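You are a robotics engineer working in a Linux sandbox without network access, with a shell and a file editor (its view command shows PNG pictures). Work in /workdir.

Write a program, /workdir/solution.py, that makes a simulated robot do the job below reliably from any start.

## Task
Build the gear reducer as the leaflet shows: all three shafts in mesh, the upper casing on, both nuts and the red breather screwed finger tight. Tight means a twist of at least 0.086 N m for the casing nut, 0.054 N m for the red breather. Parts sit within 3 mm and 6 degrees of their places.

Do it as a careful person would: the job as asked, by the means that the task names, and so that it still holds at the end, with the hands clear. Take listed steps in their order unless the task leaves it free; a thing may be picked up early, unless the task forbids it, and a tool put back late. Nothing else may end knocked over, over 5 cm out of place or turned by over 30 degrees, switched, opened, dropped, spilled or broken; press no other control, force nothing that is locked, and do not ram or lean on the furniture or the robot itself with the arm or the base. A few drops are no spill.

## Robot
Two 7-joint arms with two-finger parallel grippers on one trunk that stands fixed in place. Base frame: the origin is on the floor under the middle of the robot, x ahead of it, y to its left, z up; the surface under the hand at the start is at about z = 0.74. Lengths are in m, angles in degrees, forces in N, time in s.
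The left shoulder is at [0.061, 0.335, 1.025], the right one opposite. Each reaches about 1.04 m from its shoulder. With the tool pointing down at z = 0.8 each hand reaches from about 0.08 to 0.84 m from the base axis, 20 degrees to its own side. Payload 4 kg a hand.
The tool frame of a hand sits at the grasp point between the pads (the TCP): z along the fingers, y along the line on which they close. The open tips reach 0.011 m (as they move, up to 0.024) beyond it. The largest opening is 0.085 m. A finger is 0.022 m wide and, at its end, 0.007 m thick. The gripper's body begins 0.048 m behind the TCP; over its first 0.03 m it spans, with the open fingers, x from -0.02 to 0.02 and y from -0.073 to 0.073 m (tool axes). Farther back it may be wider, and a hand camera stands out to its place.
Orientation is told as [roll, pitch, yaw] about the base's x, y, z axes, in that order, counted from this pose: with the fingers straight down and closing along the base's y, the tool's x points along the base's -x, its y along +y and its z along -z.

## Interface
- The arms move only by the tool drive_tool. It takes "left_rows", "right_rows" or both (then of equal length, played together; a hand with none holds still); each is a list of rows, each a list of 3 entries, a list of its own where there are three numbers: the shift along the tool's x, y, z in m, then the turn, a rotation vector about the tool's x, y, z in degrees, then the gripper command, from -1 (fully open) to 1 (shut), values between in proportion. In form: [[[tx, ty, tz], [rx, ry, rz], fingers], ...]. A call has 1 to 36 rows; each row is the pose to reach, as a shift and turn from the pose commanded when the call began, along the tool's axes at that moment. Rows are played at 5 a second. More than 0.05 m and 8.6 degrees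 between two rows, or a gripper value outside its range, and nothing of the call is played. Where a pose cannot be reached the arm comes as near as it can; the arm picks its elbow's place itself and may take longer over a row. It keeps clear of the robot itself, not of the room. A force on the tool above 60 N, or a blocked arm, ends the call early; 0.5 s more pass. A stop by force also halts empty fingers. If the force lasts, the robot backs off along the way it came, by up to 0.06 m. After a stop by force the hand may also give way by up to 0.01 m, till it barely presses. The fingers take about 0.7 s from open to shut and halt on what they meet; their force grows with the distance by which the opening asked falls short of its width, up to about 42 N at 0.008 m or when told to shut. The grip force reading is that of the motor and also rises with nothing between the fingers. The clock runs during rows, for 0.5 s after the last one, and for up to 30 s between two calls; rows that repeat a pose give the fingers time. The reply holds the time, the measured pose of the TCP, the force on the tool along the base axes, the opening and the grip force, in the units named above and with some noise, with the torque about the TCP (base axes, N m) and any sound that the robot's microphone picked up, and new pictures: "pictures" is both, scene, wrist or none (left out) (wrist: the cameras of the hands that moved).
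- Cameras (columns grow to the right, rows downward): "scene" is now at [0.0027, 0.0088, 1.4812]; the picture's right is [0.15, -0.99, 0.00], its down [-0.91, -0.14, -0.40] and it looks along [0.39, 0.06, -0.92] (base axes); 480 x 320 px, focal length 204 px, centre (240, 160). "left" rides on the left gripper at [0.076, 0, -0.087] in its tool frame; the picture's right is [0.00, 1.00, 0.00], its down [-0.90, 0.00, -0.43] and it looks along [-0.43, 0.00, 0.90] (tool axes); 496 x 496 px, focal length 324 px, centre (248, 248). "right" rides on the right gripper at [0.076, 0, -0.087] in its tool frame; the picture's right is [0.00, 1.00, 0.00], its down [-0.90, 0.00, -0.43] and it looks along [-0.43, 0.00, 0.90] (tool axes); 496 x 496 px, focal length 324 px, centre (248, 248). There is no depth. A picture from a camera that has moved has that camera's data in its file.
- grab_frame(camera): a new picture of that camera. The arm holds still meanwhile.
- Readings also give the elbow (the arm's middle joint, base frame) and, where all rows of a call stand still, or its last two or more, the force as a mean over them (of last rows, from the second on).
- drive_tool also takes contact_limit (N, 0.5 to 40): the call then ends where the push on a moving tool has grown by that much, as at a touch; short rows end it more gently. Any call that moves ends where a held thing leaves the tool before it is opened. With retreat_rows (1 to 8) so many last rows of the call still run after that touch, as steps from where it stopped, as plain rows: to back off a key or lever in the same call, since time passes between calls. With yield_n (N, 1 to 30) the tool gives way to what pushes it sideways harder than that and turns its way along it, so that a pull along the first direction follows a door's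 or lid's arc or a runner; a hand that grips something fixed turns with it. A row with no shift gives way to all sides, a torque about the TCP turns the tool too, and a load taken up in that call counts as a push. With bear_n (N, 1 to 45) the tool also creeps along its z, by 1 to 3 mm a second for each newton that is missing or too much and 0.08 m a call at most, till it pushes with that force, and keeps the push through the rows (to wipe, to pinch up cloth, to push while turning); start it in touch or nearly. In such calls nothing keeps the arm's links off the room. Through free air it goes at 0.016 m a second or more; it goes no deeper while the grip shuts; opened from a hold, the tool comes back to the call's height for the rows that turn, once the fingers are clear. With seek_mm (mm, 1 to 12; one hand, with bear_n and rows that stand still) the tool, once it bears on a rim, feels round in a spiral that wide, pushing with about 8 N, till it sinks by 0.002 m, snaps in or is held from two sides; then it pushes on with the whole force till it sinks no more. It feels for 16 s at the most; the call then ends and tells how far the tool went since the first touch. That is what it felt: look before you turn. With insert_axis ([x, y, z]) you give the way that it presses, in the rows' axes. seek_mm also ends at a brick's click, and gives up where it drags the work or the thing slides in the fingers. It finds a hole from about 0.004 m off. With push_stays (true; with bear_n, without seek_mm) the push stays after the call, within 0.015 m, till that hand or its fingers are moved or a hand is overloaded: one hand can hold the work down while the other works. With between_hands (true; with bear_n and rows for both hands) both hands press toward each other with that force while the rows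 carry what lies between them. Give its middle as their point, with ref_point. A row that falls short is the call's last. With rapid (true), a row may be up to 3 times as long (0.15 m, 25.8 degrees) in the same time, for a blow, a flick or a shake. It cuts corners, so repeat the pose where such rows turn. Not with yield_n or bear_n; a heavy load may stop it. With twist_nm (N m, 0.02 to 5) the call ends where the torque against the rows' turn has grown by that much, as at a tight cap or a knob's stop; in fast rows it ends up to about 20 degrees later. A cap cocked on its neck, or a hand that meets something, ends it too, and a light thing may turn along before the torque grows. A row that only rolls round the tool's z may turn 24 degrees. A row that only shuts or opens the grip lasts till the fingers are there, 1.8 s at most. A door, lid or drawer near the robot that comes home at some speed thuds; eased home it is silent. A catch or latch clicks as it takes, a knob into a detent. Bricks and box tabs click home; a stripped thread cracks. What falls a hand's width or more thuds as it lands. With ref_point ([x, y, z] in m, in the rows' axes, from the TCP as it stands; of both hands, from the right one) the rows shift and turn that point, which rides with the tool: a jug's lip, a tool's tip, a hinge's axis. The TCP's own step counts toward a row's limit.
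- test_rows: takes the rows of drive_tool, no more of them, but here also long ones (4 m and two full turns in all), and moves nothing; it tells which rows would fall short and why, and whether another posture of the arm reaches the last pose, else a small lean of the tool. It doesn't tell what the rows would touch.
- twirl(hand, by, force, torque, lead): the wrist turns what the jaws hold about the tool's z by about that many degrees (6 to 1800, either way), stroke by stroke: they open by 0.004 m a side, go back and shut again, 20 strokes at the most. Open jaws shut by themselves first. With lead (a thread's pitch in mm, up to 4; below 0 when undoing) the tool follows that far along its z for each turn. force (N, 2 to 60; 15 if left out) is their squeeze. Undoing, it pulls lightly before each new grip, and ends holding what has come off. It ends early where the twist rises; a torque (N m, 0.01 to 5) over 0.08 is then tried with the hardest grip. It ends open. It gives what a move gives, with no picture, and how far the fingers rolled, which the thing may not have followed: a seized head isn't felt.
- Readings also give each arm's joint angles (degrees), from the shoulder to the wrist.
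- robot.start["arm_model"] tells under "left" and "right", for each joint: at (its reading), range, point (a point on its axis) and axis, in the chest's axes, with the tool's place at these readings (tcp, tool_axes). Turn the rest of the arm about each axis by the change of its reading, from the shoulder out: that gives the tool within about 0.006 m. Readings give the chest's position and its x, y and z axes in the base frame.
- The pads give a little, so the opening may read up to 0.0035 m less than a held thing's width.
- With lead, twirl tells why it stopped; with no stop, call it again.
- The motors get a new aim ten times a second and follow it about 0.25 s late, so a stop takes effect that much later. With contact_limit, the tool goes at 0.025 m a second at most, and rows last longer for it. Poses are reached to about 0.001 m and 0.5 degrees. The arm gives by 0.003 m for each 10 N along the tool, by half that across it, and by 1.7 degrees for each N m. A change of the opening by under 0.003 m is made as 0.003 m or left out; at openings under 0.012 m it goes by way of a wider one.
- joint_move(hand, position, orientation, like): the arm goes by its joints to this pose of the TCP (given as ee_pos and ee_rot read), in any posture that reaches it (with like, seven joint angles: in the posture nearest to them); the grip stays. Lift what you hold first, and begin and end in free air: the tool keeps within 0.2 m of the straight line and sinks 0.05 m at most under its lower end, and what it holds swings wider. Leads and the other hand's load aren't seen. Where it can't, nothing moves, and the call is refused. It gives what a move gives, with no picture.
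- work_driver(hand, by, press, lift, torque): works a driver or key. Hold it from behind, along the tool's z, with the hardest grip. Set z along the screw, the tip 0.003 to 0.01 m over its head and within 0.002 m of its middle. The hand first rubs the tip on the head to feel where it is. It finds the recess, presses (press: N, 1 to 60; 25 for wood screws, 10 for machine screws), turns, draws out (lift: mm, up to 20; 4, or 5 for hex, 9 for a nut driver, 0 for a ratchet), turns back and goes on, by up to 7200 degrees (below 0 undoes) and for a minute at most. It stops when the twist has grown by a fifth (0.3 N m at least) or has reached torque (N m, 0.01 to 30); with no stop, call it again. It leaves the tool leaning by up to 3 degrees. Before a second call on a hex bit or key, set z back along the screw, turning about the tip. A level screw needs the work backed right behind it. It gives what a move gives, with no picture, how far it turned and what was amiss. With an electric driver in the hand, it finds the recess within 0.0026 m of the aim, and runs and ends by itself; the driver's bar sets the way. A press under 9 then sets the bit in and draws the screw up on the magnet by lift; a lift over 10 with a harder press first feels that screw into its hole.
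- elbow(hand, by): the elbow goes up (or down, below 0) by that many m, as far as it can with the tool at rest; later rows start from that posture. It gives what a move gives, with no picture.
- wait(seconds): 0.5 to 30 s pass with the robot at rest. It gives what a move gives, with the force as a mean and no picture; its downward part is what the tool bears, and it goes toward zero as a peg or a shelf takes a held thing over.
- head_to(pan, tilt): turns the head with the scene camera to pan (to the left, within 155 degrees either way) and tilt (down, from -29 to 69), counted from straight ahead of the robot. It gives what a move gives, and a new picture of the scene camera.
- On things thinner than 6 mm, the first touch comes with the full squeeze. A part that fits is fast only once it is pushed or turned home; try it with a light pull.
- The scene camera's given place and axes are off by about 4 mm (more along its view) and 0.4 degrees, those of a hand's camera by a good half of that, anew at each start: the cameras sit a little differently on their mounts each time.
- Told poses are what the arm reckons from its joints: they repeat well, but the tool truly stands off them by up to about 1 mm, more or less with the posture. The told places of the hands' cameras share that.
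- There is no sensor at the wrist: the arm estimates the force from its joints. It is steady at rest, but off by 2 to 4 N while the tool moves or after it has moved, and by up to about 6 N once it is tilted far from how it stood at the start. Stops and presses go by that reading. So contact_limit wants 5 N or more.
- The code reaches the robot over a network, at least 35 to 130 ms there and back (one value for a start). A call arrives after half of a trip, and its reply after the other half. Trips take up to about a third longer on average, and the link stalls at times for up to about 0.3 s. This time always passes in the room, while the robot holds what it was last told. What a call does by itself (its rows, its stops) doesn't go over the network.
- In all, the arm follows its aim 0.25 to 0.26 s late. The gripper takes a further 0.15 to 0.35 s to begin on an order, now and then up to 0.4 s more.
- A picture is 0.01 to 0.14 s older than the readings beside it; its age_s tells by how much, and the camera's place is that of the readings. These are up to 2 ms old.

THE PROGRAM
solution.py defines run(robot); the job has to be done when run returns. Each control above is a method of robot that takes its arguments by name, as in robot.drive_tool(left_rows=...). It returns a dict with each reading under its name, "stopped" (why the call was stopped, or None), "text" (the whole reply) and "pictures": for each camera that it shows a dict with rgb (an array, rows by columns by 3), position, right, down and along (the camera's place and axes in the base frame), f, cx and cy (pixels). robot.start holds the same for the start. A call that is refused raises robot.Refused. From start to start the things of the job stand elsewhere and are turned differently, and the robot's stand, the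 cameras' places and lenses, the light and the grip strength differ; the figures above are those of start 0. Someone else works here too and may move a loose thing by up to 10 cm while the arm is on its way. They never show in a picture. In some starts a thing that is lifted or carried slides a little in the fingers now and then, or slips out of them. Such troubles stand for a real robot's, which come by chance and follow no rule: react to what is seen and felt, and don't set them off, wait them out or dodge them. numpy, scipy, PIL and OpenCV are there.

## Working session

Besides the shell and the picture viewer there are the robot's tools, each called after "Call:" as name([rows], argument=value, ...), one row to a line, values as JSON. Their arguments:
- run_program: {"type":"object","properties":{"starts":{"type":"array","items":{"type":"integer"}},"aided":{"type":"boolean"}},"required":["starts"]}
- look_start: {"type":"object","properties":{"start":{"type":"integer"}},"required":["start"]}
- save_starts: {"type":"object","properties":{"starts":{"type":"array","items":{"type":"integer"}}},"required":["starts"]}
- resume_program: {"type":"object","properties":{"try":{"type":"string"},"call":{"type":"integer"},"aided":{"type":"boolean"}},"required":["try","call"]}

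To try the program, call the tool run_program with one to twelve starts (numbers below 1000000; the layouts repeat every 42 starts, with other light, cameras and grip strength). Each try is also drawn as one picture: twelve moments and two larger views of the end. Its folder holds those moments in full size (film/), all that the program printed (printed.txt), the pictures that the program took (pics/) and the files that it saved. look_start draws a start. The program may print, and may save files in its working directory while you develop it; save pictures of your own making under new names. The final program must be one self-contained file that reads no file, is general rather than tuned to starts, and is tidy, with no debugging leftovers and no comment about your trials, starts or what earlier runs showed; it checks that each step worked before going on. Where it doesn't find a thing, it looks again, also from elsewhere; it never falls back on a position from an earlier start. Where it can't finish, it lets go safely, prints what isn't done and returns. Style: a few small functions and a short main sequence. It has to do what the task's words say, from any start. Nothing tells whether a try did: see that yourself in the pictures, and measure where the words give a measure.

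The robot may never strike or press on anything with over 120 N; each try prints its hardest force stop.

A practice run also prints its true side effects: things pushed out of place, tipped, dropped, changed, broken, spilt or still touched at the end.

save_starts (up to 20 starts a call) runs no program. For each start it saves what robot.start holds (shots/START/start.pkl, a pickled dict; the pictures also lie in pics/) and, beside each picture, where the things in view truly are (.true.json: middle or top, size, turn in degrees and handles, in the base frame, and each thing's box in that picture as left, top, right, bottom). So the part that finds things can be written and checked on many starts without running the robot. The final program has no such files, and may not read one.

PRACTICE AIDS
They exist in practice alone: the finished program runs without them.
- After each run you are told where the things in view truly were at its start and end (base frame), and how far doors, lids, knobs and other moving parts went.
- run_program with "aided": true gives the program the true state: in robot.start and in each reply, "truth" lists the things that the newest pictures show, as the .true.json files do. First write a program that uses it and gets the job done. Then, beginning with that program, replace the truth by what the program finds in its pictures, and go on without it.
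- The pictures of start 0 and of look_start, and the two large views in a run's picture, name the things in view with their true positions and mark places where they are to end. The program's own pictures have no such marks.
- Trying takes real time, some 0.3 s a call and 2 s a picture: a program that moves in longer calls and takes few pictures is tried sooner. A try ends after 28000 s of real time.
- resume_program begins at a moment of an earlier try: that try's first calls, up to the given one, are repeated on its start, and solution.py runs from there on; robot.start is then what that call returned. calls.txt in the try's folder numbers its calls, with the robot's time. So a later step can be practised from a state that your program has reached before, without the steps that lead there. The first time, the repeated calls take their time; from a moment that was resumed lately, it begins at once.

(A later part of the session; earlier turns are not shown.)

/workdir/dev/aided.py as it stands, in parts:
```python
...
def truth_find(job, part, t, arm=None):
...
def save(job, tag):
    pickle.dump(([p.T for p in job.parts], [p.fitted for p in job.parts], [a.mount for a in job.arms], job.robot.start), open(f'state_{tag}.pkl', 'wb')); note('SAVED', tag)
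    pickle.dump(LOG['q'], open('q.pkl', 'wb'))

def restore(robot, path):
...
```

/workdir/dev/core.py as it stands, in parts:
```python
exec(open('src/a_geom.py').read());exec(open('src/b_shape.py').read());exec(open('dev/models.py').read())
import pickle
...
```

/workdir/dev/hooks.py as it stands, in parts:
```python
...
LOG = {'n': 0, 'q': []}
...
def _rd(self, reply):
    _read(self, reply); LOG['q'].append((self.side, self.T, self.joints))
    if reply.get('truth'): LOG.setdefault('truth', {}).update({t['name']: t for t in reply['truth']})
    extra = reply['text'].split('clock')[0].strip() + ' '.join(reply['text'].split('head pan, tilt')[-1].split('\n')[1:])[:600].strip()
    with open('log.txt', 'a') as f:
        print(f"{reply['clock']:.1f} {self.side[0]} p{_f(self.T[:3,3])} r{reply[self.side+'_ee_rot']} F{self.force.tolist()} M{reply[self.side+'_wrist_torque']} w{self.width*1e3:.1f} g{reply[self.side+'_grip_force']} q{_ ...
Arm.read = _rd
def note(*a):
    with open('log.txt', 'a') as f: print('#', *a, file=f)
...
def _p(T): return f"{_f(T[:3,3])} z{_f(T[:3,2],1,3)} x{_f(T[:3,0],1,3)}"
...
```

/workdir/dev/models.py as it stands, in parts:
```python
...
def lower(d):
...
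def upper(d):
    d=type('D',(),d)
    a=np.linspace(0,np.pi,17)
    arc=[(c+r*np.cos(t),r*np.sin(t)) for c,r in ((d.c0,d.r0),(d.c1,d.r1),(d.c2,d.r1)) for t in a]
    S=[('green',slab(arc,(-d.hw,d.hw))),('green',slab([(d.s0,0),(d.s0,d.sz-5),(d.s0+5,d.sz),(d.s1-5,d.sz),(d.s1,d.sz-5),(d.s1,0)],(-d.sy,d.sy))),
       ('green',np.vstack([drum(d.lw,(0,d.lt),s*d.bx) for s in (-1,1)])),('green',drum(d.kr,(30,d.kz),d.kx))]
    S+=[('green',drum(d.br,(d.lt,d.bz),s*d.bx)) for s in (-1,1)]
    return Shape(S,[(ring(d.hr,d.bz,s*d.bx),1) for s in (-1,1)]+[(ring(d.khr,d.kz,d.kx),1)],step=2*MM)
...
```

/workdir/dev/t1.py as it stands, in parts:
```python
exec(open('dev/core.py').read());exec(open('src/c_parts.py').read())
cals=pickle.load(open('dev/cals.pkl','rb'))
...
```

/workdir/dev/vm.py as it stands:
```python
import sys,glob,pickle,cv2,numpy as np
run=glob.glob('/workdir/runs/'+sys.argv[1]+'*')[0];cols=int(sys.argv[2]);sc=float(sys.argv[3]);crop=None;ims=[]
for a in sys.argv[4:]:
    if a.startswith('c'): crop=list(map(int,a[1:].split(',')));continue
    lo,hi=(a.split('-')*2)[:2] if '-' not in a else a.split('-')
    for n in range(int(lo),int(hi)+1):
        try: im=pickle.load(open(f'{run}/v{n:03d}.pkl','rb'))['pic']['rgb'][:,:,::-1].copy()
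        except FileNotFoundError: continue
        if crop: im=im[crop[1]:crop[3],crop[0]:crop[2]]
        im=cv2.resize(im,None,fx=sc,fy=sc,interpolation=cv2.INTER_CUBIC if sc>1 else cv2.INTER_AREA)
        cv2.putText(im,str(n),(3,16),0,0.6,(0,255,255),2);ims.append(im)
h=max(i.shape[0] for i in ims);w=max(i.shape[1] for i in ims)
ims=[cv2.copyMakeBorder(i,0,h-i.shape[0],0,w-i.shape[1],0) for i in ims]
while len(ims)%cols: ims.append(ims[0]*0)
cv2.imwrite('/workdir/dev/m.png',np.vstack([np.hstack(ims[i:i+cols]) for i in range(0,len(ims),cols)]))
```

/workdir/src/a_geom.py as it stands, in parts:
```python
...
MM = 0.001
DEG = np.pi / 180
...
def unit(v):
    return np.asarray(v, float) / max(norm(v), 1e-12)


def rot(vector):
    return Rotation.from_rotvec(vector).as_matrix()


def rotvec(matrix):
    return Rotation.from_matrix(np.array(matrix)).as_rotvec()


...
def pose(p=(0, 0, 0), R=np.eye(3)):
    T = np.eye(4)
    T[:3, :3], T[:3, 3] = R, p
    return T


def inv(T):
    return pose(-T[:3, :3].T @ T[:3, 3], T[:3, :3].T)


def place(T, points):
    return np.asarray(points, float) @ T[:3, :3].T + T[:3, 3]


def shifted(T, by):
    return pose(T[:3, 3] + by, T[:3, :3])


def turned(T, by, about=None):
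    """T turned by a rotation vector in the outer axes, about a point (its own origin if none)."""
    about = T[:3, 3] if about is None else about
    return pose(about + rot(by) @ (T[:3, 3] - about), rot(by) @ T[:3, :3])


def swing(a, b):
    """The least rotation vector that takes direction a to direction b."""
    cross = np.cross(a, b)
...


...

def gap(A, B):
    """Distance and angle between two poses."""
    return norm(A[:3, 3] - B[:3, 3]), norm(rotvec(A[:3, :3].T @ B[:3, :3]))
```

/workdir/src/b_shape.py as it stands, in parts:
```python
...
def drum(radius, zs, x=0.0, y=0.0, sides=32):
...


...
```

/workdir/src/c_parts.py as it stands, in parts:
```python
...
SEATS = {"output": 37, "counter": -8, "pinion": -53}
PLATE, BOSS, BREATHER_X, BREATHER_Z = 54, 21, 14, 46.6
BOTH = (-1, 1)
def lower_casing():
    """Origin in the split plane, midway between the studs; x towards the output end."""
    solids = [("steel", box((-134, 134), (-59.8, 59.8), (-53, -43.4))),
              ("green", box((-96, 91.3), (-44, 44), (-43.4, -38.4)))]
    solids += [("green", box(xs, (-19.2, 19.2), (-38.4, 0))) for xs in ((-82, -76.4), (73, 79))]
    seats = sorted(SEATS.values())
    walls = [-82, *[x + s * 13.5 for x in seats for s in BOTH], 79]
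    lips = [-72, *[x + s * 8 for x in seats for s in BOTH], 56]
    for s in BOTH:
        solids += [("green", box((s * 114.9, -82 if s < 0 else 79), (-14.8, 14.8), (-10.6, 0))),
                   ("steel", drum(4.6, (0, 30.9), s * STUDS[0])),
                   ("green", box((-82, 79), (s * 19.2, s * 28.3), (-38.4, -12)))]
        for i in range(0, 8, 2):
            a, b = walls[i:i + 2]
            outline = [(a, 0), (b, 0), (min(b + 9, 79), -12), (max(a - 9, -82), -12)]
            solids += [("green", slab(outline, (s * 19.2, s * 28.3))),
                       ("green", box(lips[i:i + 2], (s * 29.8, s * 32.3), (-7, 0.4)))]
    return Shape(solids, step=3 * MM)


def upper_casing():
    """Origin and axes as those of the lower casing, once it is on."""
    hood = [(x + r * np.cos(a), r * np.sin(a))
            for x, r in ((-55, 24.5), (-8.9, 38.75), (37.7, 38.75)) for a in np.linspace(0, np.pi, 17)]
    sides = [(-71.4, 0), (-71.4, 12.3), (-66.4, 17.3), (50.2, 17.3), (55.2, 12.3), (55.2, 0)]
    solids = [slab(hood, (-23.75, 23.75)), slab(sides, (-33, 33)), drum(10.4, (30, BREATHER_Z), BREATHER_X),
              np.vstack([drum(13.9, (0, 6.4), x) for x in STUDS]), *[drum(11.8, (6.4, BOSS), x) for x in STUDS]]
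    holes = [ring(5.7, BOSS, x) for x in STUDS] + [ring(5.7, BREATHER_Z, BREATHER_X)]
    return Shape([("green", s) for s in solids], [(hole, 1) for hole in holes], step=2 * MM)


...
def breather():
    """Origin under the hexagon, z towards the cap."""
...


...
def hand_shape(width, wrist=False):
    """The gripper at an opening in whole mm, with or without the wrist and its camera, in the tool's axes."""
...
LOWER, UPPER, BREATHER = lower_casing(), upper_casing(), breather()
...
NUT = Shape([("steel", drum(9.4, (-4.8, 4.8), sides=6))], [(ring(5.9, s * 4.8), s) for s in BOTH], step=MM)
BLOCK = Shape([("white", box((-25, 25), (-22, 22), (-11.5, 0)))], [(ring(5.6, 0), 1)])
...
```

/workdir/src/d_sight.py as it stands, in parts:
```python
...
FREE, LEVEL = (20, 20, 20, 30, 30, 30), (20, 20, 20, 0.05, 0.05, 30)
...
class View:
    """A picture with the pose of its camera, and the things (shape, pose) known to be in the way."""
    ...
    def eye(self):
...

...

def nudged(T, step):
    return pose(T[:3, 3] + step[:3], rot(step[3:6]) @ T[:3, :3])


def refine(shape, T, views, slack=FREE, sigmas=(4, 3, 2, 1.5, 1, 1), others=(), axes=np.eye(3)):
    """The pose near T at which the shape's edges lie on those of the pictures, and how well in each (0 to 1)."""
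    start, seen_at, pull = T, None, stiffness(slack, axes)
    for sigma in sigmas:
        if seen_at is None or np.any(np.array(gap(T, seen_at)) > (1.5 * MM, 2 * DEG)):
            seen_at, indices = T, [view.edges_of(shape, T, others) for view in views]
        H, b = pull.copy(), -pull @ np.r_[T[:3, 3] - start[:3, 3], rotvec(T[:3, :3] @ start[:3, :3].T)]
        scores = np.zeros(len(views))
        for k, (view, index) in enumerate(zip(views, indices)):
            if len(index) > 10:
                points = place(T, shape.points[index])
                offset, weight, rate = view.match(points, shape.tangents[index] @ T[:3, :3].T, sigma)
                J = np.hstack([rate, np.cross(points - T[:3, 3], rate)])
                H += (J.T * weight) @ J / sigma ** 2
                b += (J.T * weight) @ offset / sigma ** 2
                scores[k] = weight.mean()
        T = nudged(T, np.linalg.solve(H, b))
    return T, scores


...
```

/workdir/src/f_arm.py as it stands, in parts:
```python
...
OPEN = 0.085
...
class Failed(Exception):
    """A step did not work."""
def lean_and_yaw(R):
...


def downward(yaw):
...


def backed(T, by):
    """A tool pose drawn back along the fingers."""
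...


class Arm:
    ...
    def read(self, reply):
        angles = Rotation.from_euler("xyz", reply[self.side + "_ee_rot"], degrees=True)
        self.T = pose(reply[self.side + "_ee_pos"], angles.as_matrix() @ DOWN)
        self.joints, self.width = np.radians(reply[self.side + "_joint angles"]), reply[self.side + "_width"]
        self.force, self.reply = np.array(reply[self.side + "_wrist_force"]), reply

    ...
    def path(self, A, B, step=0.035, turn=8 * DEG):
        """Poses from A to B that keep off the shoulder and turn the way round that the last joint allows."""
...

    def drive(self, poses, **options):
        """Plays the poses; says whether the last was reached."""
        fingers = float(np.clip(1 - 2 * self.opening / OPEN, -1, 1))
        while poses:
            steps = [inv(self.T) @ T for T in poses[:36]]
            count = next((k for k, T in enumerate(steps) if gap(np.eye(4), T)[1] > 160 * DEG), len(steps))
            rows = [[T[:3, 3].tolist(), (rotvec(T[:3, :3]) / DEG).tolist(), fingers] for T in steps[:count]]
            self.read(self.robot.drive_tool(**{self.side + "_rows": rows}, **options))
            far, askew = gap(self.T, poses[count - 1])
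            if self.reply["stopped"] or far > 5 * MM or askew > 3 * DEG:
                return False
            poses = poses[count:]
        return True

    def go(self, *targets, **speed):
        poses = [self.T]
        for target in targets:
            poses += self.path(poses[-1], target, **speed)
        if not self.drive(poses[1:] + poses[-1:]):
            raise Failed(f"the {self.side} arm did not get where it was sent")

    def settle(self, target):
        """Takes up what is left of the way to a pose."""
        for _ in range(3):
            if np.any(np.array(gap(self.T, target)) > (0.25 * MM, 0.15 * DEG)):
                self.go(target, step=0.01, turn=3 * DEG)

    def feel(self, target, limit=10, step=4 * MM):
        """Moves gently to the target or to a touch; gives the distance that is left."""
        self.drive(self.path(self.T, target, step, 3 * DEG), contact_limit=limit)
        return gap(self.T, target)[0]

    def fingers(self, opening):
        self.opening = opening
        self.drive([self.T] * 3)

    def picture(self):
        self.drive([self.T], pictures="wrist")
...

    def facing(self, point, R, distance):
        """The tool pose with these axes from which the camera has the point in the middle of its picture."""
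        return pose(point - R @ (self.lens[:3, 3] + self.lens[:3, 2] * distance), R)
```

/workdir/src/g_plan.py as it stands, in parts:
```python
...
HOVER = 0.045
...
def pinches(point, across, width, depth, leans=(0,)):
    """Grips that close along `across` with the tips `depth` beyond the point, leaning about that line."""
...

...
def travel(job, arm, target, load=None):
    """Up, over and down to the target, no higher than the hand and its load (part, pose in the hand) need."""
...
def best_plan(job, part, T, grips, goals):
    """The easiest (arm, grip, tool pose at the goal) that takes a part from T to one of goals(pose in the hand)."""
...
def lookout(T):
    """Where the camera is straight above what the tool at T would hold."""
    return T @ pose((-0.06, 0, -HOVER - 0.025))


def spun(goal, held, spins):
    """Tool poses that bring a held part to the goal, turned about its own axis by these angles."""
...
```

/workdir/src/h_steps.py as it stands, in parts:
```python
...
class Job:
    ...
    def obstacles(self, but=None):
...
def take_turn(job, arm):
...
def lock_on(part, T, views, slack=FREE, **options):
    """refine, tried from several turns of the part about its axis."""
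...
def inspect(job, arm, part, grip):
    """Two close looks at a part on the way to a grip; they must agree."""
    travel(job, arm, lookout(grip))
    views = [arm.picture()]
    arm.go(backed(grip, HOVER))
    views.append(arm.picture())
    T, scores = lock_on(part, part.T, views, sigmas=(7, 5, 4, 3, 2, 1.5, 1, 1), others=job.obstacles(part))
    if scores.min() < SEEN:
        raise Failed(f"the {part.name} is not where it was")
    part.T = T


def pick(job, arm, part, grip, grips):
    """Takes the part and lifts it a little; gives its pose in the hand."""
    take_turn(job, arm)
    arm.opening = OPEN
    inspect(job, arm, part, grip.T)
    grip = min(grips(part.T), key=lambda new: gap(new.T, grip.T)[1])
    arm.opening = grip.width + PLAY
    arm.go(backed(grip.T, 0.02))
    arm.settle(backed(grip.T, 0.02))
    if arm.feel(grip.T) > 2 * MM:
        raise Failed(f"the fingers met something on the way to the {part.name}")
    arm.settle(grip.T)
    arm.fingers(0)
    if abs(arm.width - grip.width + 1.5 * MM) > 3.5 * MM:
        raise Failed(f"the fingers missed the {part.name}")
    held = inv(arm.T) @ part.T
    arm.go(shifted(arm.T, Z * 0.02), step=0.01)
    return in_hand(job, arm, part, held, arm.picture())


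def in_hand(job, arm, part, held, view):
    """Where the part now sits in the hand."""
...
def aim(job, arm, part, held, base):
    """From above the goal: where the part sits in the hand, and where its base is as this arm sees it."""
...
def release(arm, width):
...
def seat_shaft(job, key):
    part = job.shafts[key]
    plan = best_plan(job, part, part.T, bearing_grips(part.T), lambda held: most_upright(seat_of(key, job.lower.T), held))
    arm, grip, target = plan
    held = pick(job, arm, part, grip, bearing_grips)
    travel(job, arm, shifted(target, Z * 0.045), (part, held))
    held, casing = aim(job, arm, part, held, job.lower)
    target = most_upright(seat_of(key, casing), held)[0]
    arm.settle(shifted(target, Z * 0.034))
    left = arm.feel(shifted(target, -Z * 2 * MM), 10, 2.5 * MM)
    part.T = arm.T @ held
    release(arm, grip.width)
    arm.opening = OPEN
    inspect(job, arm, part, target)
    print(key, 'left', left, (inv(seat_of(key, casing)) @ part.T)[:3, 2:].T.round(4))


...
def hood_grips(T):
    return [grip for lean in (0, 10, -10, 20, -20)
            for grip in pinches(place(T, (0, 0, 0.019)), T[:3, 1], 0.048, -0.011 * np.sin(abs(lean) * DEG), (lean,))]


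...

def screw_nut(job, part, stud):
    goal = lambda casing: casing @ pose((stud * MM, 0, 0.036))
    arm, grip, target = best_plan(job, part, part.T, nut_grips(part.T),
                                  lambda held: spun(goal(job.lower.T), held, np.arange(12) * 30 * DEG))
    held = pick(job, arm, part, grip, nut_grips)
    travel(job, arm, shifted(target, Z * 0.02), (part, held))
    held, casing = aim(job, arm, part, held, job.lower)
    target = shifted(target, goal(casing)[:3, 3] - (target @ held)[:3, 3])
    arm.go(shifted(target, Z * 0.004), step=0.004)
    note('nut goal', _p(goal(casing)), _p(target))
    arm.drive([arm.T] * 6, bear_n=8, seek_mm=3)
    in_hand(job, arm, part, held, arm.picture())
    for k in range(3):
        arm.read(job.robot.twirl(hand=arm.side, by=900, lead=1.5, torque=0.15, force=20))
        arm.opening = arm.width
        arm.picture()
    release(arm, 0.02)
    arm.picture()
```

```bash
cd /workdir; sed -n '5,200p' runs/010_start0/log.txt | cut -c1-520 | sed 's/ q\[[^]]*\]//'; python3 dev/vm.py 010 6 0.62 2-19
```

```text
211.4 l p[349.7, 620.5, 981.5] r[-0.1, -0.1, 89.8] F[0.4, -0.6, -0.3] M[0.12, 0.04, -0.12] w85.1 g0.1  
215.0 r p[497.6, -234.0, 902.4] r[-0.1, -0.3, -134.9] F[-0.2, -0.5, 2.0] M[0.11, -0.12, 0.06] w85.1 g0.0  
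215.8 r p[497.6, -234.1, 902.4] r[-0.1, -0.3, -134.8] F[-0.2, -0.6, 1.9] M[0.12, -0.12, 0.06] w85.1 g0.0  
# lock_on upper casing v[1] [477.1, -257.3, 741.0] z[0.001, 0.008, 1.0] x[0.983, -0.185, 0.001] moved [0.0, 0.0, 0.1] s[0.7] [0.0s]
# best_plan upper casing right grip [477.1, -257.0, 781.5] z[-0.001, -0.008, -1.0] x[-0.983, 0.185, 0.0] to [480.4, -58.3, 834.3] z[0.0, 0.001, -1.0] x[0.008, 1.0, 0.001] [0.1s]
220.3 r p[536.6, -268.5, 851.5] r[-0.4, -0.3, -10.9] F[0.0, 1.5, 2.7] M[-0.19, -0.26, 0.04] w85.1 g0.0  
221.1 r p[536.7, -268.5, 851.7] r[-0.4, -0.3, -10.9] F[-0.1, 1.5, 2.7] M[-0.17, -0.25, 0.03] w85.1 g0.0  
222.3 r p[476.8, -256.2, 826.3] r[-0.6, 0.2, -10.4] F[1.0, -0.4, 1.4] M[-0.02, 0.07, 0.1] w85.1 g0.0  
223.0 r p[477.0, -256.1, 826.2] r[-0.6, 0.2, -10.4] F[1.0, -0.4, 1.3] M[-0.01, 0.06, 0.11] w85.1 g0.1  
# lock_on upper casing v[2, 3] [476.8, -257.1, 741.4] z[0.002, 0.002, 1.0] x[0.982, -0.188, -0.001] moved [-0.3, 0.2, 0.4] s[0.71, 0.67] [0.0s]
224.1 r p[476.1, -256.7, 802.2] r[0.1, -0.1, -10.9] F[1.0, -0.6, 1.6] M[-0.07, 0.0, 0.2] w60.5 g0.0  
225.0 r p[477.7, -257.0, 801.8] r[0.1, -0.1, -10.9] F[-0.9, -0.7, 0.9] M[-0.09, -0.26, 0.17] w60.5 g0.1  
226.0 r p[476.7, -257.0, 802.1] r[-0.6, 0.2, -10.9] F[-0.2, -0.2, 0.7] M[-0.17, -0.22, 0.19] w60.0 g0.0  
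226.9 r p[476.7, -257.5, 801.7] r[0.1, -0.1, -10.9] F[-0.7, -0.5, 1.2] M[-0.14, -0.33, 0.17] w60.5 g0.1  
228.6 r p[476.9, -257.0, 781.8] r[0.1, -0.1, -10.9] F[-1.2, -1.1, 2.5] M[0.03, -0.36, 0.22] w60.5 g0.1  
229.6 r p[476.6, -257.5, 781.7] r[-0.4, 0.2, -10.6] F[-1.8, -0.2, 1.3] M[-0.07, -0.36, 0.19] w60.5 g0.1  
230.6 r p[477.4, -256.3, 781.7] r[-0.4, 0.1, -10.6] F[-2.8, 0.1, 1.0] M[-0.13, -0.57, 0.21] w60.5 g0.1  
231.6 r p[477.3, -257.3, 781.6] r[-0.2, -0.3, -11.1] F[-1.4, 0.4, 0.8] M[-0.18, -0.41, 0.17] w60.5 g0.0  
233.1 r p[476.8, -257.1, 781.8] r[0.2, -0.3, -11.1] F[0.0, 0.4, 1.7] M[-0.16, -0.19, 0.17] w48.1 g41.8  
234.5 r p[477.0, -257.3, 801.7] r[0.2, -0.2, -11.1] F[-1.5, -0.8, -4.5] M[0.13, -0.37, 0.11] w48.1 g41.8  
235.3 r p[477.0, -257.2, 801.6] r[0.2, -0.2, -11.1] F[-1.4, -0.8, -4.5] M[0.13, -0.36, 0.13] w48.1 g41.9  
# in_hand upper casing v4 [0.0, 0.0, 40.1] z[0.002, 0.013, -1.0] x[-1.0, 0.002, -0.002] moved [-0.2, 0.2, -0.3] [0.4, -0.5, 0.1] [0.0s]
239.1 r p[479.9, -58.0, 881.4] r[0.2, -0.1, -90.6] F[1.0, 1.2, -2.5] M[-0.23, -0.14, 0.16] w48.1 g41.7  
239.8 r p[479.9, -58.1, 881.5] r[0.2, -0.1, -90.5] F[1.0, 1.3, -2.4] M[-0.24, -0.13, 0.16] w48.1 g42.0  
# in_hand upper casing v5 [0.4, 0.1, 40.4] z[0.008, 0.005, -1.0] x[-1.0, 0.006, -0.008] moved [0.4, 0.1, 0.3] [-0.5, -0.4, -0.2] [0.0s]
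# aim base moved [-0.16, 0.7, 0.01] [0.0, 0.0, 0.43] [0.0s]
241.3 r p[480.1, -58.6, 870.6] r[0.1, 0.4, -90.6] F[-1.0, 0.6, -1.8] M[-0.21, -0.32, 0.19] w48.1 g41.8  
242.0 r p[480.1, -58.5, 870.9] r[0.1, 0.4, -90.6] F[-1.0, 0.6, -1.8] M[-0.2, -0.3, 0.19] w48.1 g41.9  
245.9 r p[480.3, -57.7, 835.7] r[0.2, 0.3, -90.0] F[0.1, 1.2, 3.0] M[-0.46, -0.21, 0.18] w48.1 g41.8  
246.6 r p[480.2, -57.7, 835.6] r[0.2, 0.4, -90.0] F[-0.4, 0.7, 4.5] M[-0.45, -0.49, 0.27] w48.1 g41.8  
248.6 r p[480.0, -57.8, 835.6] r[0.2, 0.4, -90.0] F[-0.6, 1.0, 0.5] M[-0.25, -0.26, 0.21] w59.6 g0.0  
250.2 r p[479.0, -58.3, 877.4] r[0.2, 0.4, -90.0] F[-1.1, 0.6, 0.5] M[-0.11, -0.23, -0.01] w59.6 g0.1  
252.4 r p[479.5, -119.1, 903.2] r[0.1, 0.8, -90.5] F[-1.2, 2.7, 0.5] M[-0.39, -0.17, 0.23] w85.1 g0.0  
253.1 r p[479.4, -118.9, 903.0] r[0.1, 0.8, -90.5] F[-1.2, 2.8, 0.5] M[-0.41, -0.17, 0.22] w85.1 g0.0  
254.3 r p[479.6, -58.5, 878.9] r[0.4, 0.5, -90.4] F[1.7, 0.4, -0.1] M[-0.05, 0.21, 0.15] w85.1 g0.0  
255.1 r p[479.7, -58.8, 879.3] r[0.5, 0.6, -90.4] F[1.6, 0.2, 0.0] M[-0.04, 0.21, 0.13] w85.1 g0.0  
# lock_on upper casing v[8, 9] [480.1, -57.3, 795.0] z[-0.003, 0.002, 1.0] x[0.004, -1.0, 0.002] moved [-0.3, -0.3, -0.3] s[0.59, 0.63] [0.0s]
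# SAVED upper
258.8 r p[539.0, -431.7, 885.5] r[0.2, 0.0, 179.8] F[-0.5, 2.2, 0.2] M[-0.52, -0.07, -0.05] w85.1 g0.1  
259.5 r p[539.1, -431.4, 885.7] r[0.2, 0.0, 179.9] F[-0.5, 2.1, 0.2] M[-0.5, -0.06, -0.05] w85.1 g0.0  
# lock_on casing nut v[10] [507.4, -431.5, 745.2] z[0.009, 0.1, 0.995] x[-0.923, 0.383, -0.03] moved [-0.0, -0.1, 0.1] s[0.6] [0.0s]
# best_plan casing nut right grip [507.4, -431.5, 767.1] z[0.0, 0.0, -1.0] x[-0.923, 0.386, 0.0] to [480.2, -160.3, 851.7] z[-0.029, 0.096, -0.995] x[-1.0, 0.008, 0.03] [0.1s]
264.9 r p[562.9, -455.2, 837.7] r[0.1, -0.2, -22.8] F[-1.1, 2.0, 1.7] M[-0.31, -0.18, 0.11] w85.1 g0.0  
265.7 r p[563.0, -455.2, 837.8] r[0.1, -0.2, -22.9] F[-1.0, 2.0, 1.8] M[-0.31, -0.17, 0.13] w85.1 g0.0  
266.9 r p[506.7, -431.7, 811.6] r[-0.2, 0.1, -22.4] F[0.5, -1.3, 3.8] M[0.23, 0.02, -0.01] w85.1 g0.0  
267.6 r p[506.9, -431.4, 811.4] r[-0.2, 0.2, -22.4] F[0.5, -1.2, 3.8] M[0.22, 0.01, -0.02] w85.1 g0.0  
# lock_on casing nut v[11, 12] [507.6, -431.2, 743.9] z[-0.02, 0.031, 0.999] x[-0.839, -0.544, -0.0] moved [0.2, 0.3, -1.3] s[0.51, 0.66] [0.0s]
269.1 r p[507.7, -431.7, 786.0] r[0.0, 0.0, -26.9] F[1.0, 0.7, 1.2] M[-0.25, 0.22, 0.0] w28.8 g0.0  
270.1 r p[507.8, -431.8, 786.1] r[0.0, 0.0, -26.9] F[0.9, 0.7, 1.2] M[-0.24, 0.2, 0.0] w28.8 g0.2  
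271.1 r p[508.0, -430.5, 786.3] r[0.0, 0.0, -27.4] F[0.8, 0.4, 1.2] M[-0.18, 0.11, 0.02] w28.8 g0.0  
272.1 r p[506.9, -430.7, 785.3] r[0.0, 0.0, -26.8] F[1.8, 0.1, 1.4] M[-0.13, 0.24, 0.04] w28.8 g0.0  
273.6 r p[508.4, -431.5, 765.8] r[0.0, 0.0, -27.3] F[1.8, -0.1, 1.4] M[-0.11, 0.2, 0.09] w28.8 g0.0  
274.6 r p[507.0, -431.9, 765.6] r[0.0, 0.0, -26.8] F[1.8, 0.3, 0.4] M[-0.14, 0.23, -0.03] w28.8 g0.0  
275.6 r p[508.1, -430.6, 766.0] r[0.0, 0.0, -27.3] F[1.1, -0.2, 0.5] M[0.0, 0.16, -0.07] w28.8 g0.0  
276.6 r p[507.2, -430.9, 766.2] r[0.0, 0.0, -26.8] F[1.2, -0.1, 0.1] M[0.04, 0.21, -0.06] w28.8 g0.1  
278.3 r p[507.3, -431.0, 765.3] r[0.0, 0.0, -26.8] F[0.4, 0.4, -0.1] M[-0.07, 0.01, 0.0] w17.3 g42.1  
279.7 r p[507.2, -431.2, 785.9] r[0.0, -0.1, -26.8] F[0.0, 1.6, 0.2] M[-0.44, 0.0, -0.07] w17.3 g42.1  
280.5 r p[507.0, -431.1, 785.6] r[0.0, 0.0, -26.8] F[0.0, 1.5, 0.2] M[-0.44, 0.01, -0.07] w17.3 g42.0  
# in_hand casing nut v13 [-0.0, 0.1, 19.5] z[-0.053, 0.008, -0.999] x[0.512, -0.859, -0.034] moved [0.3, 0.1, -1.9] [-0.6, 4.9, 0.6] [0.0s]
283.6 r p[480.9, -160.6, 872.1] r[5.7, 1.7, -0.7] F[-1.5, -1.6, 1.4] M[0.33, -0.54, -0.07] w17.3 g41.9  
284.3 r p[480.9, -160.8, 872.1] r[5.7, 1.7, -0.7] F[-1.5, -1.6, 1.5] M[0.33, -0.55, -0.08] w17.3 g41.2  
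# in_hand casing nut v14 [-0.3, 0.2, 19.6] z[-0.034, 0.015, -0.999] x[0.51, -0.86, -0.03] moved [-0.2, 0.1, 0.1] [0.4, -1.1, -0.1] [0.0s]
# aim base moved [-0.46, 0.96, -0.01] [0.0, -0.0, 0.47] [0.0s]
286.2 r p[480.5, -159.1, 853.4] r[5.3, 1.7, -0.3] F[-0.8, -0.5, 1.1] M[0.08, -0.2, -0.12] w17.3 g42.2  
# nut goal [479.9, -157.3, 829.9] z[-0.0, -0.0, 1.0] x[-0.0, -1.0, -0.0] [480.2, -159.3, 849.4] z[-0.029, 0.096, -0.995] x[-1.0, 0.008, 0.03]
303.5 r p[480.7, -158.7, 848.8] r[3.5, 1.9, -0.6] F[9.2, -1.9, 7.3] M[-0.17, -0.27, -0.08] w17.3 g42.1  
304.3 r p[480.7, -158.7, 848.8] r[3.6, 1.8, -0.6] F[9.0, -2.0, 7.4] M[-0.09, -0.37, -0.05] w17.3 g42.0  
# in_hand casing nut v15 [-0.1, 0.3, 19.4] z[-0.021, 0.045, -0.999] x[0.494, -0.868, -0.05] moved [0.1, 0.2, -0.2] [1.7, -0.7, -1.1] [0.0s]
367.2 r p[480.8, -159.1, 845.1] r[-4.2, -2.9, 178.5] F[-0.8, 0.8, 1.3] M[-0.12, -0.34, 0.1] w26.5 g0.0  fingers rolled: 900.0 strokes: 6
368.0 r p[480.8, -159.1, 845.1] r[-4.2, -2.9, 178.5] F[-0.8, 0.7, 1.3] M[-0.11, -0.34, 0.09] w26.5 g0.1  
429.7 r p[480.9, -159.3, 841.9] r[4.0, 2.0, -1.8] F[-2.3, 0.6, 2.0] M[0.02, -0.47, 0.07] w26.5 g0.1  fingers rolled: 900.0 strokes: 6
430.4 r p[481.0, -159.3, 842.0] r[4.0, 2.0, -1.8] F[-2.3, 0.5, 2.0] M[0.02, -0.46, 0.06] w26.5 g0.2  
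455.7 r p[480.7, -159.3, 841.9] r[1.7, -4.4, 83.5] F[0.1, -0.3, 2.1] M[-0.12, -0.26, 0.0] w26.0 g0.1 the twist at the wrist rose to the torque asked for fingers rolled: 151.0 strokes: 3 stopped: the twist at the wrist rose to the torque asked for
456.5 r p[480.7, -159.3, 841.9] r[1.7, -4.4, 83.5] F[0.1, -0.3, 2.1] M[-0.1, -0.26, -0.01] w26.0 g0.0  
458.1 r p[480.7, -159.3, 841.9] r[1.7, -4.4, 83.5] F[0.0, -0.3, 2.1] M[-0.1, -0.28, 0.0] w32.4 g0.0  
459.4 r p[481.1, -162.7, 887.0] r[1.6, -4.4, 83.5] F[-1.2, -0.7, 0.4] M[0.22, -0.25, 0.17] w32.0 g0.0  
460.2 r p[481.2, -162.7, 886.8] r[1.7, -4.4, 83.5] F[-1.3, -0.8, 0.4] M[0.23, -0.25, 0.17] w32.0 g0.0  
# SAVED nut
```

View /workdir/dev/m.png

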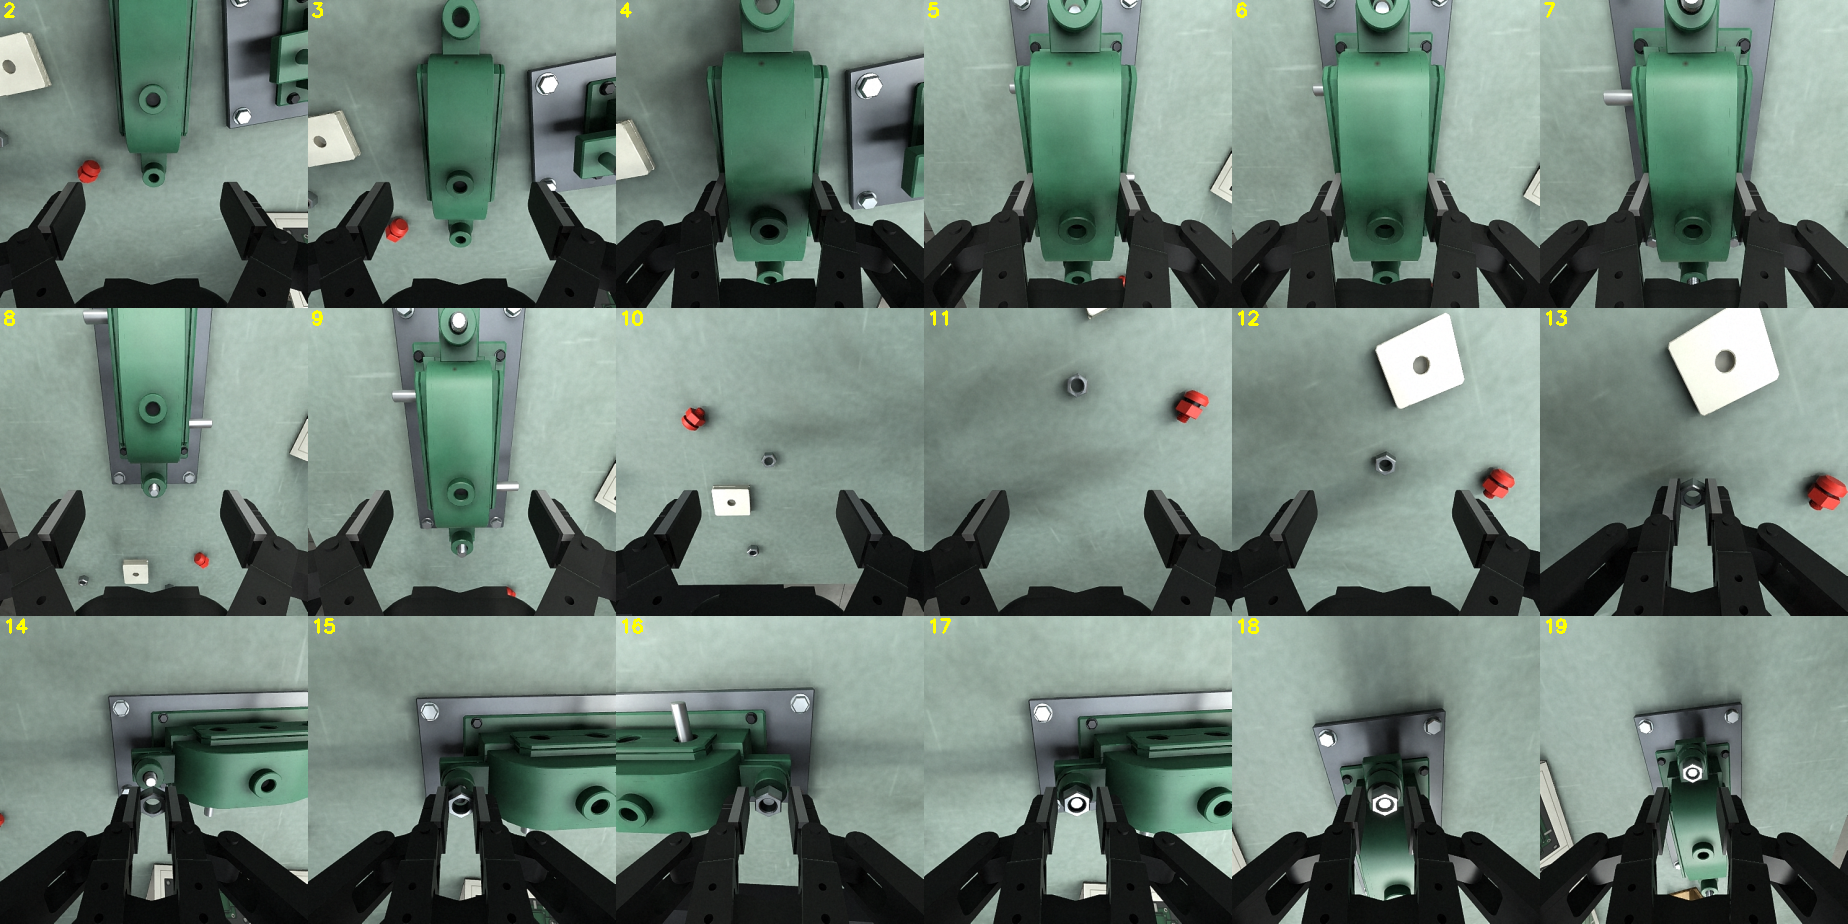

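```bash
cd /workdir; python3 - <<'E'
s=open('src/c_parts.py').read()
s=s.replace('PLATE, BOSS, BREATHER_X, BREATHER_Z = 54, 21, 14, 46.6','SPLIT, STUD_TOP, BOSS, VENT_X, VENT_Z = 54, 31, 22, 14, 47.8').replace('BREATHER_X','VENT_X').replace('BREATHER_Z','VENT_Z')
s=s.replace('drum(4.6, (0, 30.9), s','drum(4.6, (0, STUD_TOP), s')
s=s.replace('''    hood = [(x + r * np.cos(a), r * np.sin(a))
''','''    hood = [(x + r * np.cos(a), r * np.sin(a) + 1.1 * (0 < a < 3))
''')
s=s.replace('(-71.4, 12.3), (-66.4, 17.3), (50.2, 17.3), (55.2, 12.3)','(-71.4, 13.4), (-66.4, 18.4), (50.2, 18.4), (55.2, 13.4)').replace('6.4), x)','7.5), x)').replace('(6.4, BOSS)','(7.5, BOSS)')
open('src/c_parts.py','w').write(s)
s=open('src/f_arm.py').read()
a=s.index('    def drive(');b=s.index('    def facing(')
s=s[:a]+'''    def drive(self, poses, **options):
        """Plays the poses; says whether the last was reached."""
        fingers = float(np.clip(1 - 2 * self.opening / OPEN, -1, 1))
        while poses:
            steps = [inv(self.aim) @ T for T in poses[:36]]
            count = next((k for k, T in enumerate(steps) if gap(np.eye(4), T)[1] > 160 * DEG), len(steps))
            rows = [[T[:3, 3].tolist(), (rotvec(T[:3, :3]) / DEG).tolist(), fingers] for T in steps[:count]]
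            self.read(self.robot.drive_tool(**{self.side + "_rows": rows}, **options))
            last, poses = poses[count - 1], poses[count:]
            if self.reply["stopped"] or np.any(np.array(gap(self.T, last)) > (5 * MM, 3 * DEG)):
                return False
            if "bear_n" not in options:
                self.aim = nudged(last, 0.25 * difference(self.T, last))
        return True

    def go(self, *targets, **speed):
        poses = [self.aim]
        for target in targets:
            poses += self.path(poses[-1], target, **speed)
        if not self.drive(poses[1:] + poses[-1:]):
            raise Failed(f"the {self.side} arm did not get where it was sent")

    def feel(self, target, limit=10, step=4 * MM):
        """Moves gently to the target or to a touch; gives the distance that is left."""
        self.drive(self.path(self.aim, target, step, 3 * DEG), contact_limit=limit)
        return gap(self.T, target)[0]

    def fingers(self, opening):
        self.opening = opening
        self.drive([self.aim] * 3)

    def picture(self):
        self.drive([self.aim], pictures="wrist")
        hand = hand_shape(round(self.width / MM)), self.T
        return View(self.reply["pictures"][self.side], self.T @ self.lens, self.mount, [hand])

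'''+s[b:]
s=s.replace('''        self.T = pose(reply[self.side + "_ee_pos"]''','''        self.T = self.aim = pose(reply[self.side + "_ee_pos"]''')
open('src/f_arm.py','w').write(s)
s=open('src/d_sight.py').read()
s=s.replace('''def nudged(T, step):
    return pose(T[:3, 3] + step[:3], rot(step[3:6]) @ T[:3, :3])


''','').replace('np.r_[T[:3, 3] - start[:3, 3], rotvec(T[:3, :3] @ start[:3, :3].T)]','difference(T, start)')
open('src/d_sight.py','w').write(s)
s=open('src/a_geom.py').read()
s=s.replace('''def gap(A, B):''','''def nudged(T, step):
    return pose(T[:3, 3] + step[:3], rot(step[3:6]) @ T[:3, :3])


def difference(A, B):
    """The step, a shift and a rotation vector, that nudges B to A."""
    return np.r_[A[:3, 3] - B[:3, 3], rotvec(A[:3, :3] @ B[:3, :3].T)]


def levelled(T):
    """T with its z pointing straight up."""
    return turned(T, swing(T[:3, 2], Z))


def gap(A, B):''')
open('src/a_geom.py','w').write(s)
s=open('src/g_plan.py').read()
s=s.replace('''    """Where the camera is straight above what the tool at T would hold."""
    return T @ pose((-0.06, 0, -HOVER - 0.025))''','''    """Where the camera is about straight above what the tool at T would hold."""
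    return pose(place(T, Z * 0.02), downward(lean_and_yaw(T[:3, :3])[1])) @ pose((-0.06, 0, -0.09))''')
open('src/g_plan.py','w').write(s)
s=open('src/h_steps.py').read()
s=s.replace('''    arm.settle(backed(grip.T, 0.02))
''','').replace('''    arm.settle(grip.T)
''','').replace('arm.settle(shifted(target, Z * 0.034))','arm.go(shifted(target, Z * 0.034), step=0.005)')
s=s.replace('''    T, scores = lock_on(part, part.T, views, sigmas=(7, 5, 4, 3, 2, 1.5, 1, 1), others=job.obstacles(part))
''','''    T, scores = lock_on(part, part.T, views, sigmas=(7, 5, 4, 3, 2, 1.5, 1, 1), others=job.obstacles(part))
    if part.shape in (NUT, BREATHER, BLOCK) and T[2, 2] > 0.97:
        T, scores = refine(part.shape, levelled(T), views, LEVEL, others=job.obstacles(part))
''')
s=s.replace('(0, 0, 0.019)), T[:3, 1]','(0, 0, 0.02)), T[:3, 1]')
i=s.index('def screw_nut(')
s=s[:i]+'''def twirl(job, arm, by, torque):
    arm.read(job.robot.twirl(hand=arm.side, by=by, lead=1.5, torque=torque, force=20))
    arm.opening = arm.width


def screw_on(job, part, grips, base, start, torque):
    goal = lambda T: T @ pose(np.array(start) * MM)
    arm, grip, target = best_plan(job, part, part.T, grips(part.T),
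                                  lambda held: spun(goal(base.T), held, np.arange(12) * 30 * DEG))
    held = pick(job, arm, part, grip, grips)
    travel(job, arm, shifted(target, Z * 0.02), (part, held))
    held, under = aim(job, arm, part, held, base)
    target = shifted(target, goal(under)[:3, 3] - (target @ held)[:3, 3])
    arm.go(shifted(target, Z * 0.004), step=0.004)
    note('goal', _p(goal(under)), _p(target))
    arm.feel(shifted(target, -Z * 0.005), 6, MM)
    in_hand(job, arm, part, held, arm.picture())
    centre = (arm.T @ held)[:3, 3]
    arm.drive([turned(arm.aim, -Z * a * DEG, centre) for a in range(0, 151, 10)], bear_n=5)
    in_hand(job, arm, part, held, arm.picture())
    for by in (720, 1800):
        twirl(job, arm, by, torque)
        arm.picture()
    for t in (torque, 0.3, 0.5, 0.8):
        twirl(job, arm, 60, t)
        arm.picture()
    release(arm, 0.02)
    arm.picture()
    part.T = goal(base.T)


# ---------------------------------------------------------------- breather

def cap_grips(T):
    across = unit(np.cross(Z, T[:3, 2]))
    return pinches(place(T, Z * 0.0105) - Z * 0.5 * MM, across, 0.02, 0, (45, -45))


def head_grips(T):
    return [grip for turn in (30, 90, 150)
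            for grip in pinches(T[:3, 3], unit((T[:3, :3] @ rot(Z * turn * DEG) @ X) * (1, 1, 0)), 0.02, -2.5 * MM)]


def stand_breather(job):
    part = job.breather
    arm, grip, target = best_plan(job, part, part.T, cap_grips(part.T),
                                  lambda held: spun(job.block.T, held, np.arange(24) * 15 * DEG))
    take_turn(job, arm)
    spin = (target @ inv(grip.T) @ part.T)[:3, :3]
    inspect(job, arm, job.block, pose(job.block.T[:3, 3] + Z * 0.02, downward(lean_and_yaw(target[:3, :3])[1])))
    held = pick(job, arm, part, grip, cap_grips)
    travel(job, arm, shifted(target, Z * 0.025), (part, held))
    held, block = aim(job, arm, part, held, job.block)
    target = levelled(pose(block[:3, 3], (arm.T @ held)[:3, :3])) @ inv(held)
    arm.go(shifted(target, Z * 0.01), step=0.004)
    in_hand(job, arm, part, held, arm.picture())
    arm.feel(shifted(target, Z * 0.5 * MM), 6, MM)
    in_hand(job, arm, part, held, arm.picture())
    part.T = arm.T @ held
    release(arm, 0.02)
'''
open('src/h_steps.py','w').write(s)
s=open('dev/hooks.py').read()
s=s.replace("""    with open('log.txt', 'a') as f:
        print(f"{reply""","""    if set(reply) - LOG.setdefault('keys', set(reply) | {'truth', 'pictures', 'taken'}): extra += ' KEYS ' + str({k: reply[k] for k in set(reply) - LOG['keys'] if k != 'arm_model'})
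    with open('log.txt', 'a') as f:
        print(f"{reply""")
open('dev/hooks.py','w').write(s)
E
cat > dev/main1.py <<'E'

def run(robot):
    job, tr = restore(robot, '/workdir/runs/010_start0/state_nut.pkl')
    job.nuts[0].T = job.lower.T @ pose((0.1, 0, 0.027)); job.upper.T = job.lower.T
    try:
        truth_find(job, job.nuts[1], tr[job.nuts[1]]); job.nuts[1].T = levelled(job.nuts[1].T)
        screw_on(job, job.nuts[1], nut_grips, job.lower, (-100, 0, 36), 0.15); save(job, 'nut2')
        truth_find(job, job.breather, tr[job.breather]); stand_breather(job); save(job, 'stand')
        job.breather.T = levelled(job.breather.T)
        screw_on(job, job.breather, head_grips, job.upper, (VENT_X, 0, VENT_Z + 7), 0.1); save(job, 'vent')
    except Failed as e:
        print('FAILED', e)
E
python3 dev/build.py dev/hooks.py dev/aided.py dev/main1.py; tail -2 runs/010_start0/calls.txt
```

```text
177 459.4 s drive_tool
178 460.2 s drive_tool
```

Call:
resume_program(try="010_start0", call=178, aided=true)

```text
start 0: the program ran to its end; ended at 910 s after 90 calls; force stops 0; side effects: none; picture: runs/011_start0/film.png
truly, at the start (base frame, m): output shaft middle [0.351, -0.072, 0.762], turned 177.0 degrees; countershaft middle [0.598, 0.087, 0.772], turned -88.0 degrees; pinion shaft middle [0.477, 0.337, 0.782], turned -74.0 degrees; upper casing middle [0.476, -0.258, 0.764], turned -11.0 degrees; casing nut middle [0.507, -0.432, 0.745], turned 153.0 degrees; casing nut middle [0.344, -0.405, 0.745], turned -161.0 degrees; red breather middle [0.562, -0.348, 0.75], turned -137.0 degrees; plug block middle [0.445, -0.38, 0.746], turned -90.0 degrees; shaft rest middle [0.512, 0.265, 0.758], turned -74.0 degrees; leaflet middle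 [0.796, 0.038, 0.873], turned -101.0 degrees
truly, at the end (base frame, m): output shaft middle [0.495, -0.095, 0.794], turned -90.0 degrees; countershaft middle [0.481, -0.05, 0.794], turned -90.0 degrees; pinion shaft middle [0.466, -0.005, 0.794], turned -90.0 degrees; upper casing middle [0.48, -0.058, 0.818], turned -90.0 degrees; casing nut middle [0.48, -0.158, 0.821], turned 24.0 degrees; casing nut middle [0.48, 0.042, 0.821], turned -27.0 degrees; red breather middle [0.48, -0.072, 0.848], turned 164.0 degrees; leaflet middle [0.796, 0.038, 0.873], turned -101.0 degrees; plug block middle [0.445, -0.38, 0.746], turned -90.0 degrees; shaft rest middle [0.512, 0.265, 0.758], turned -74.0 degrees
```

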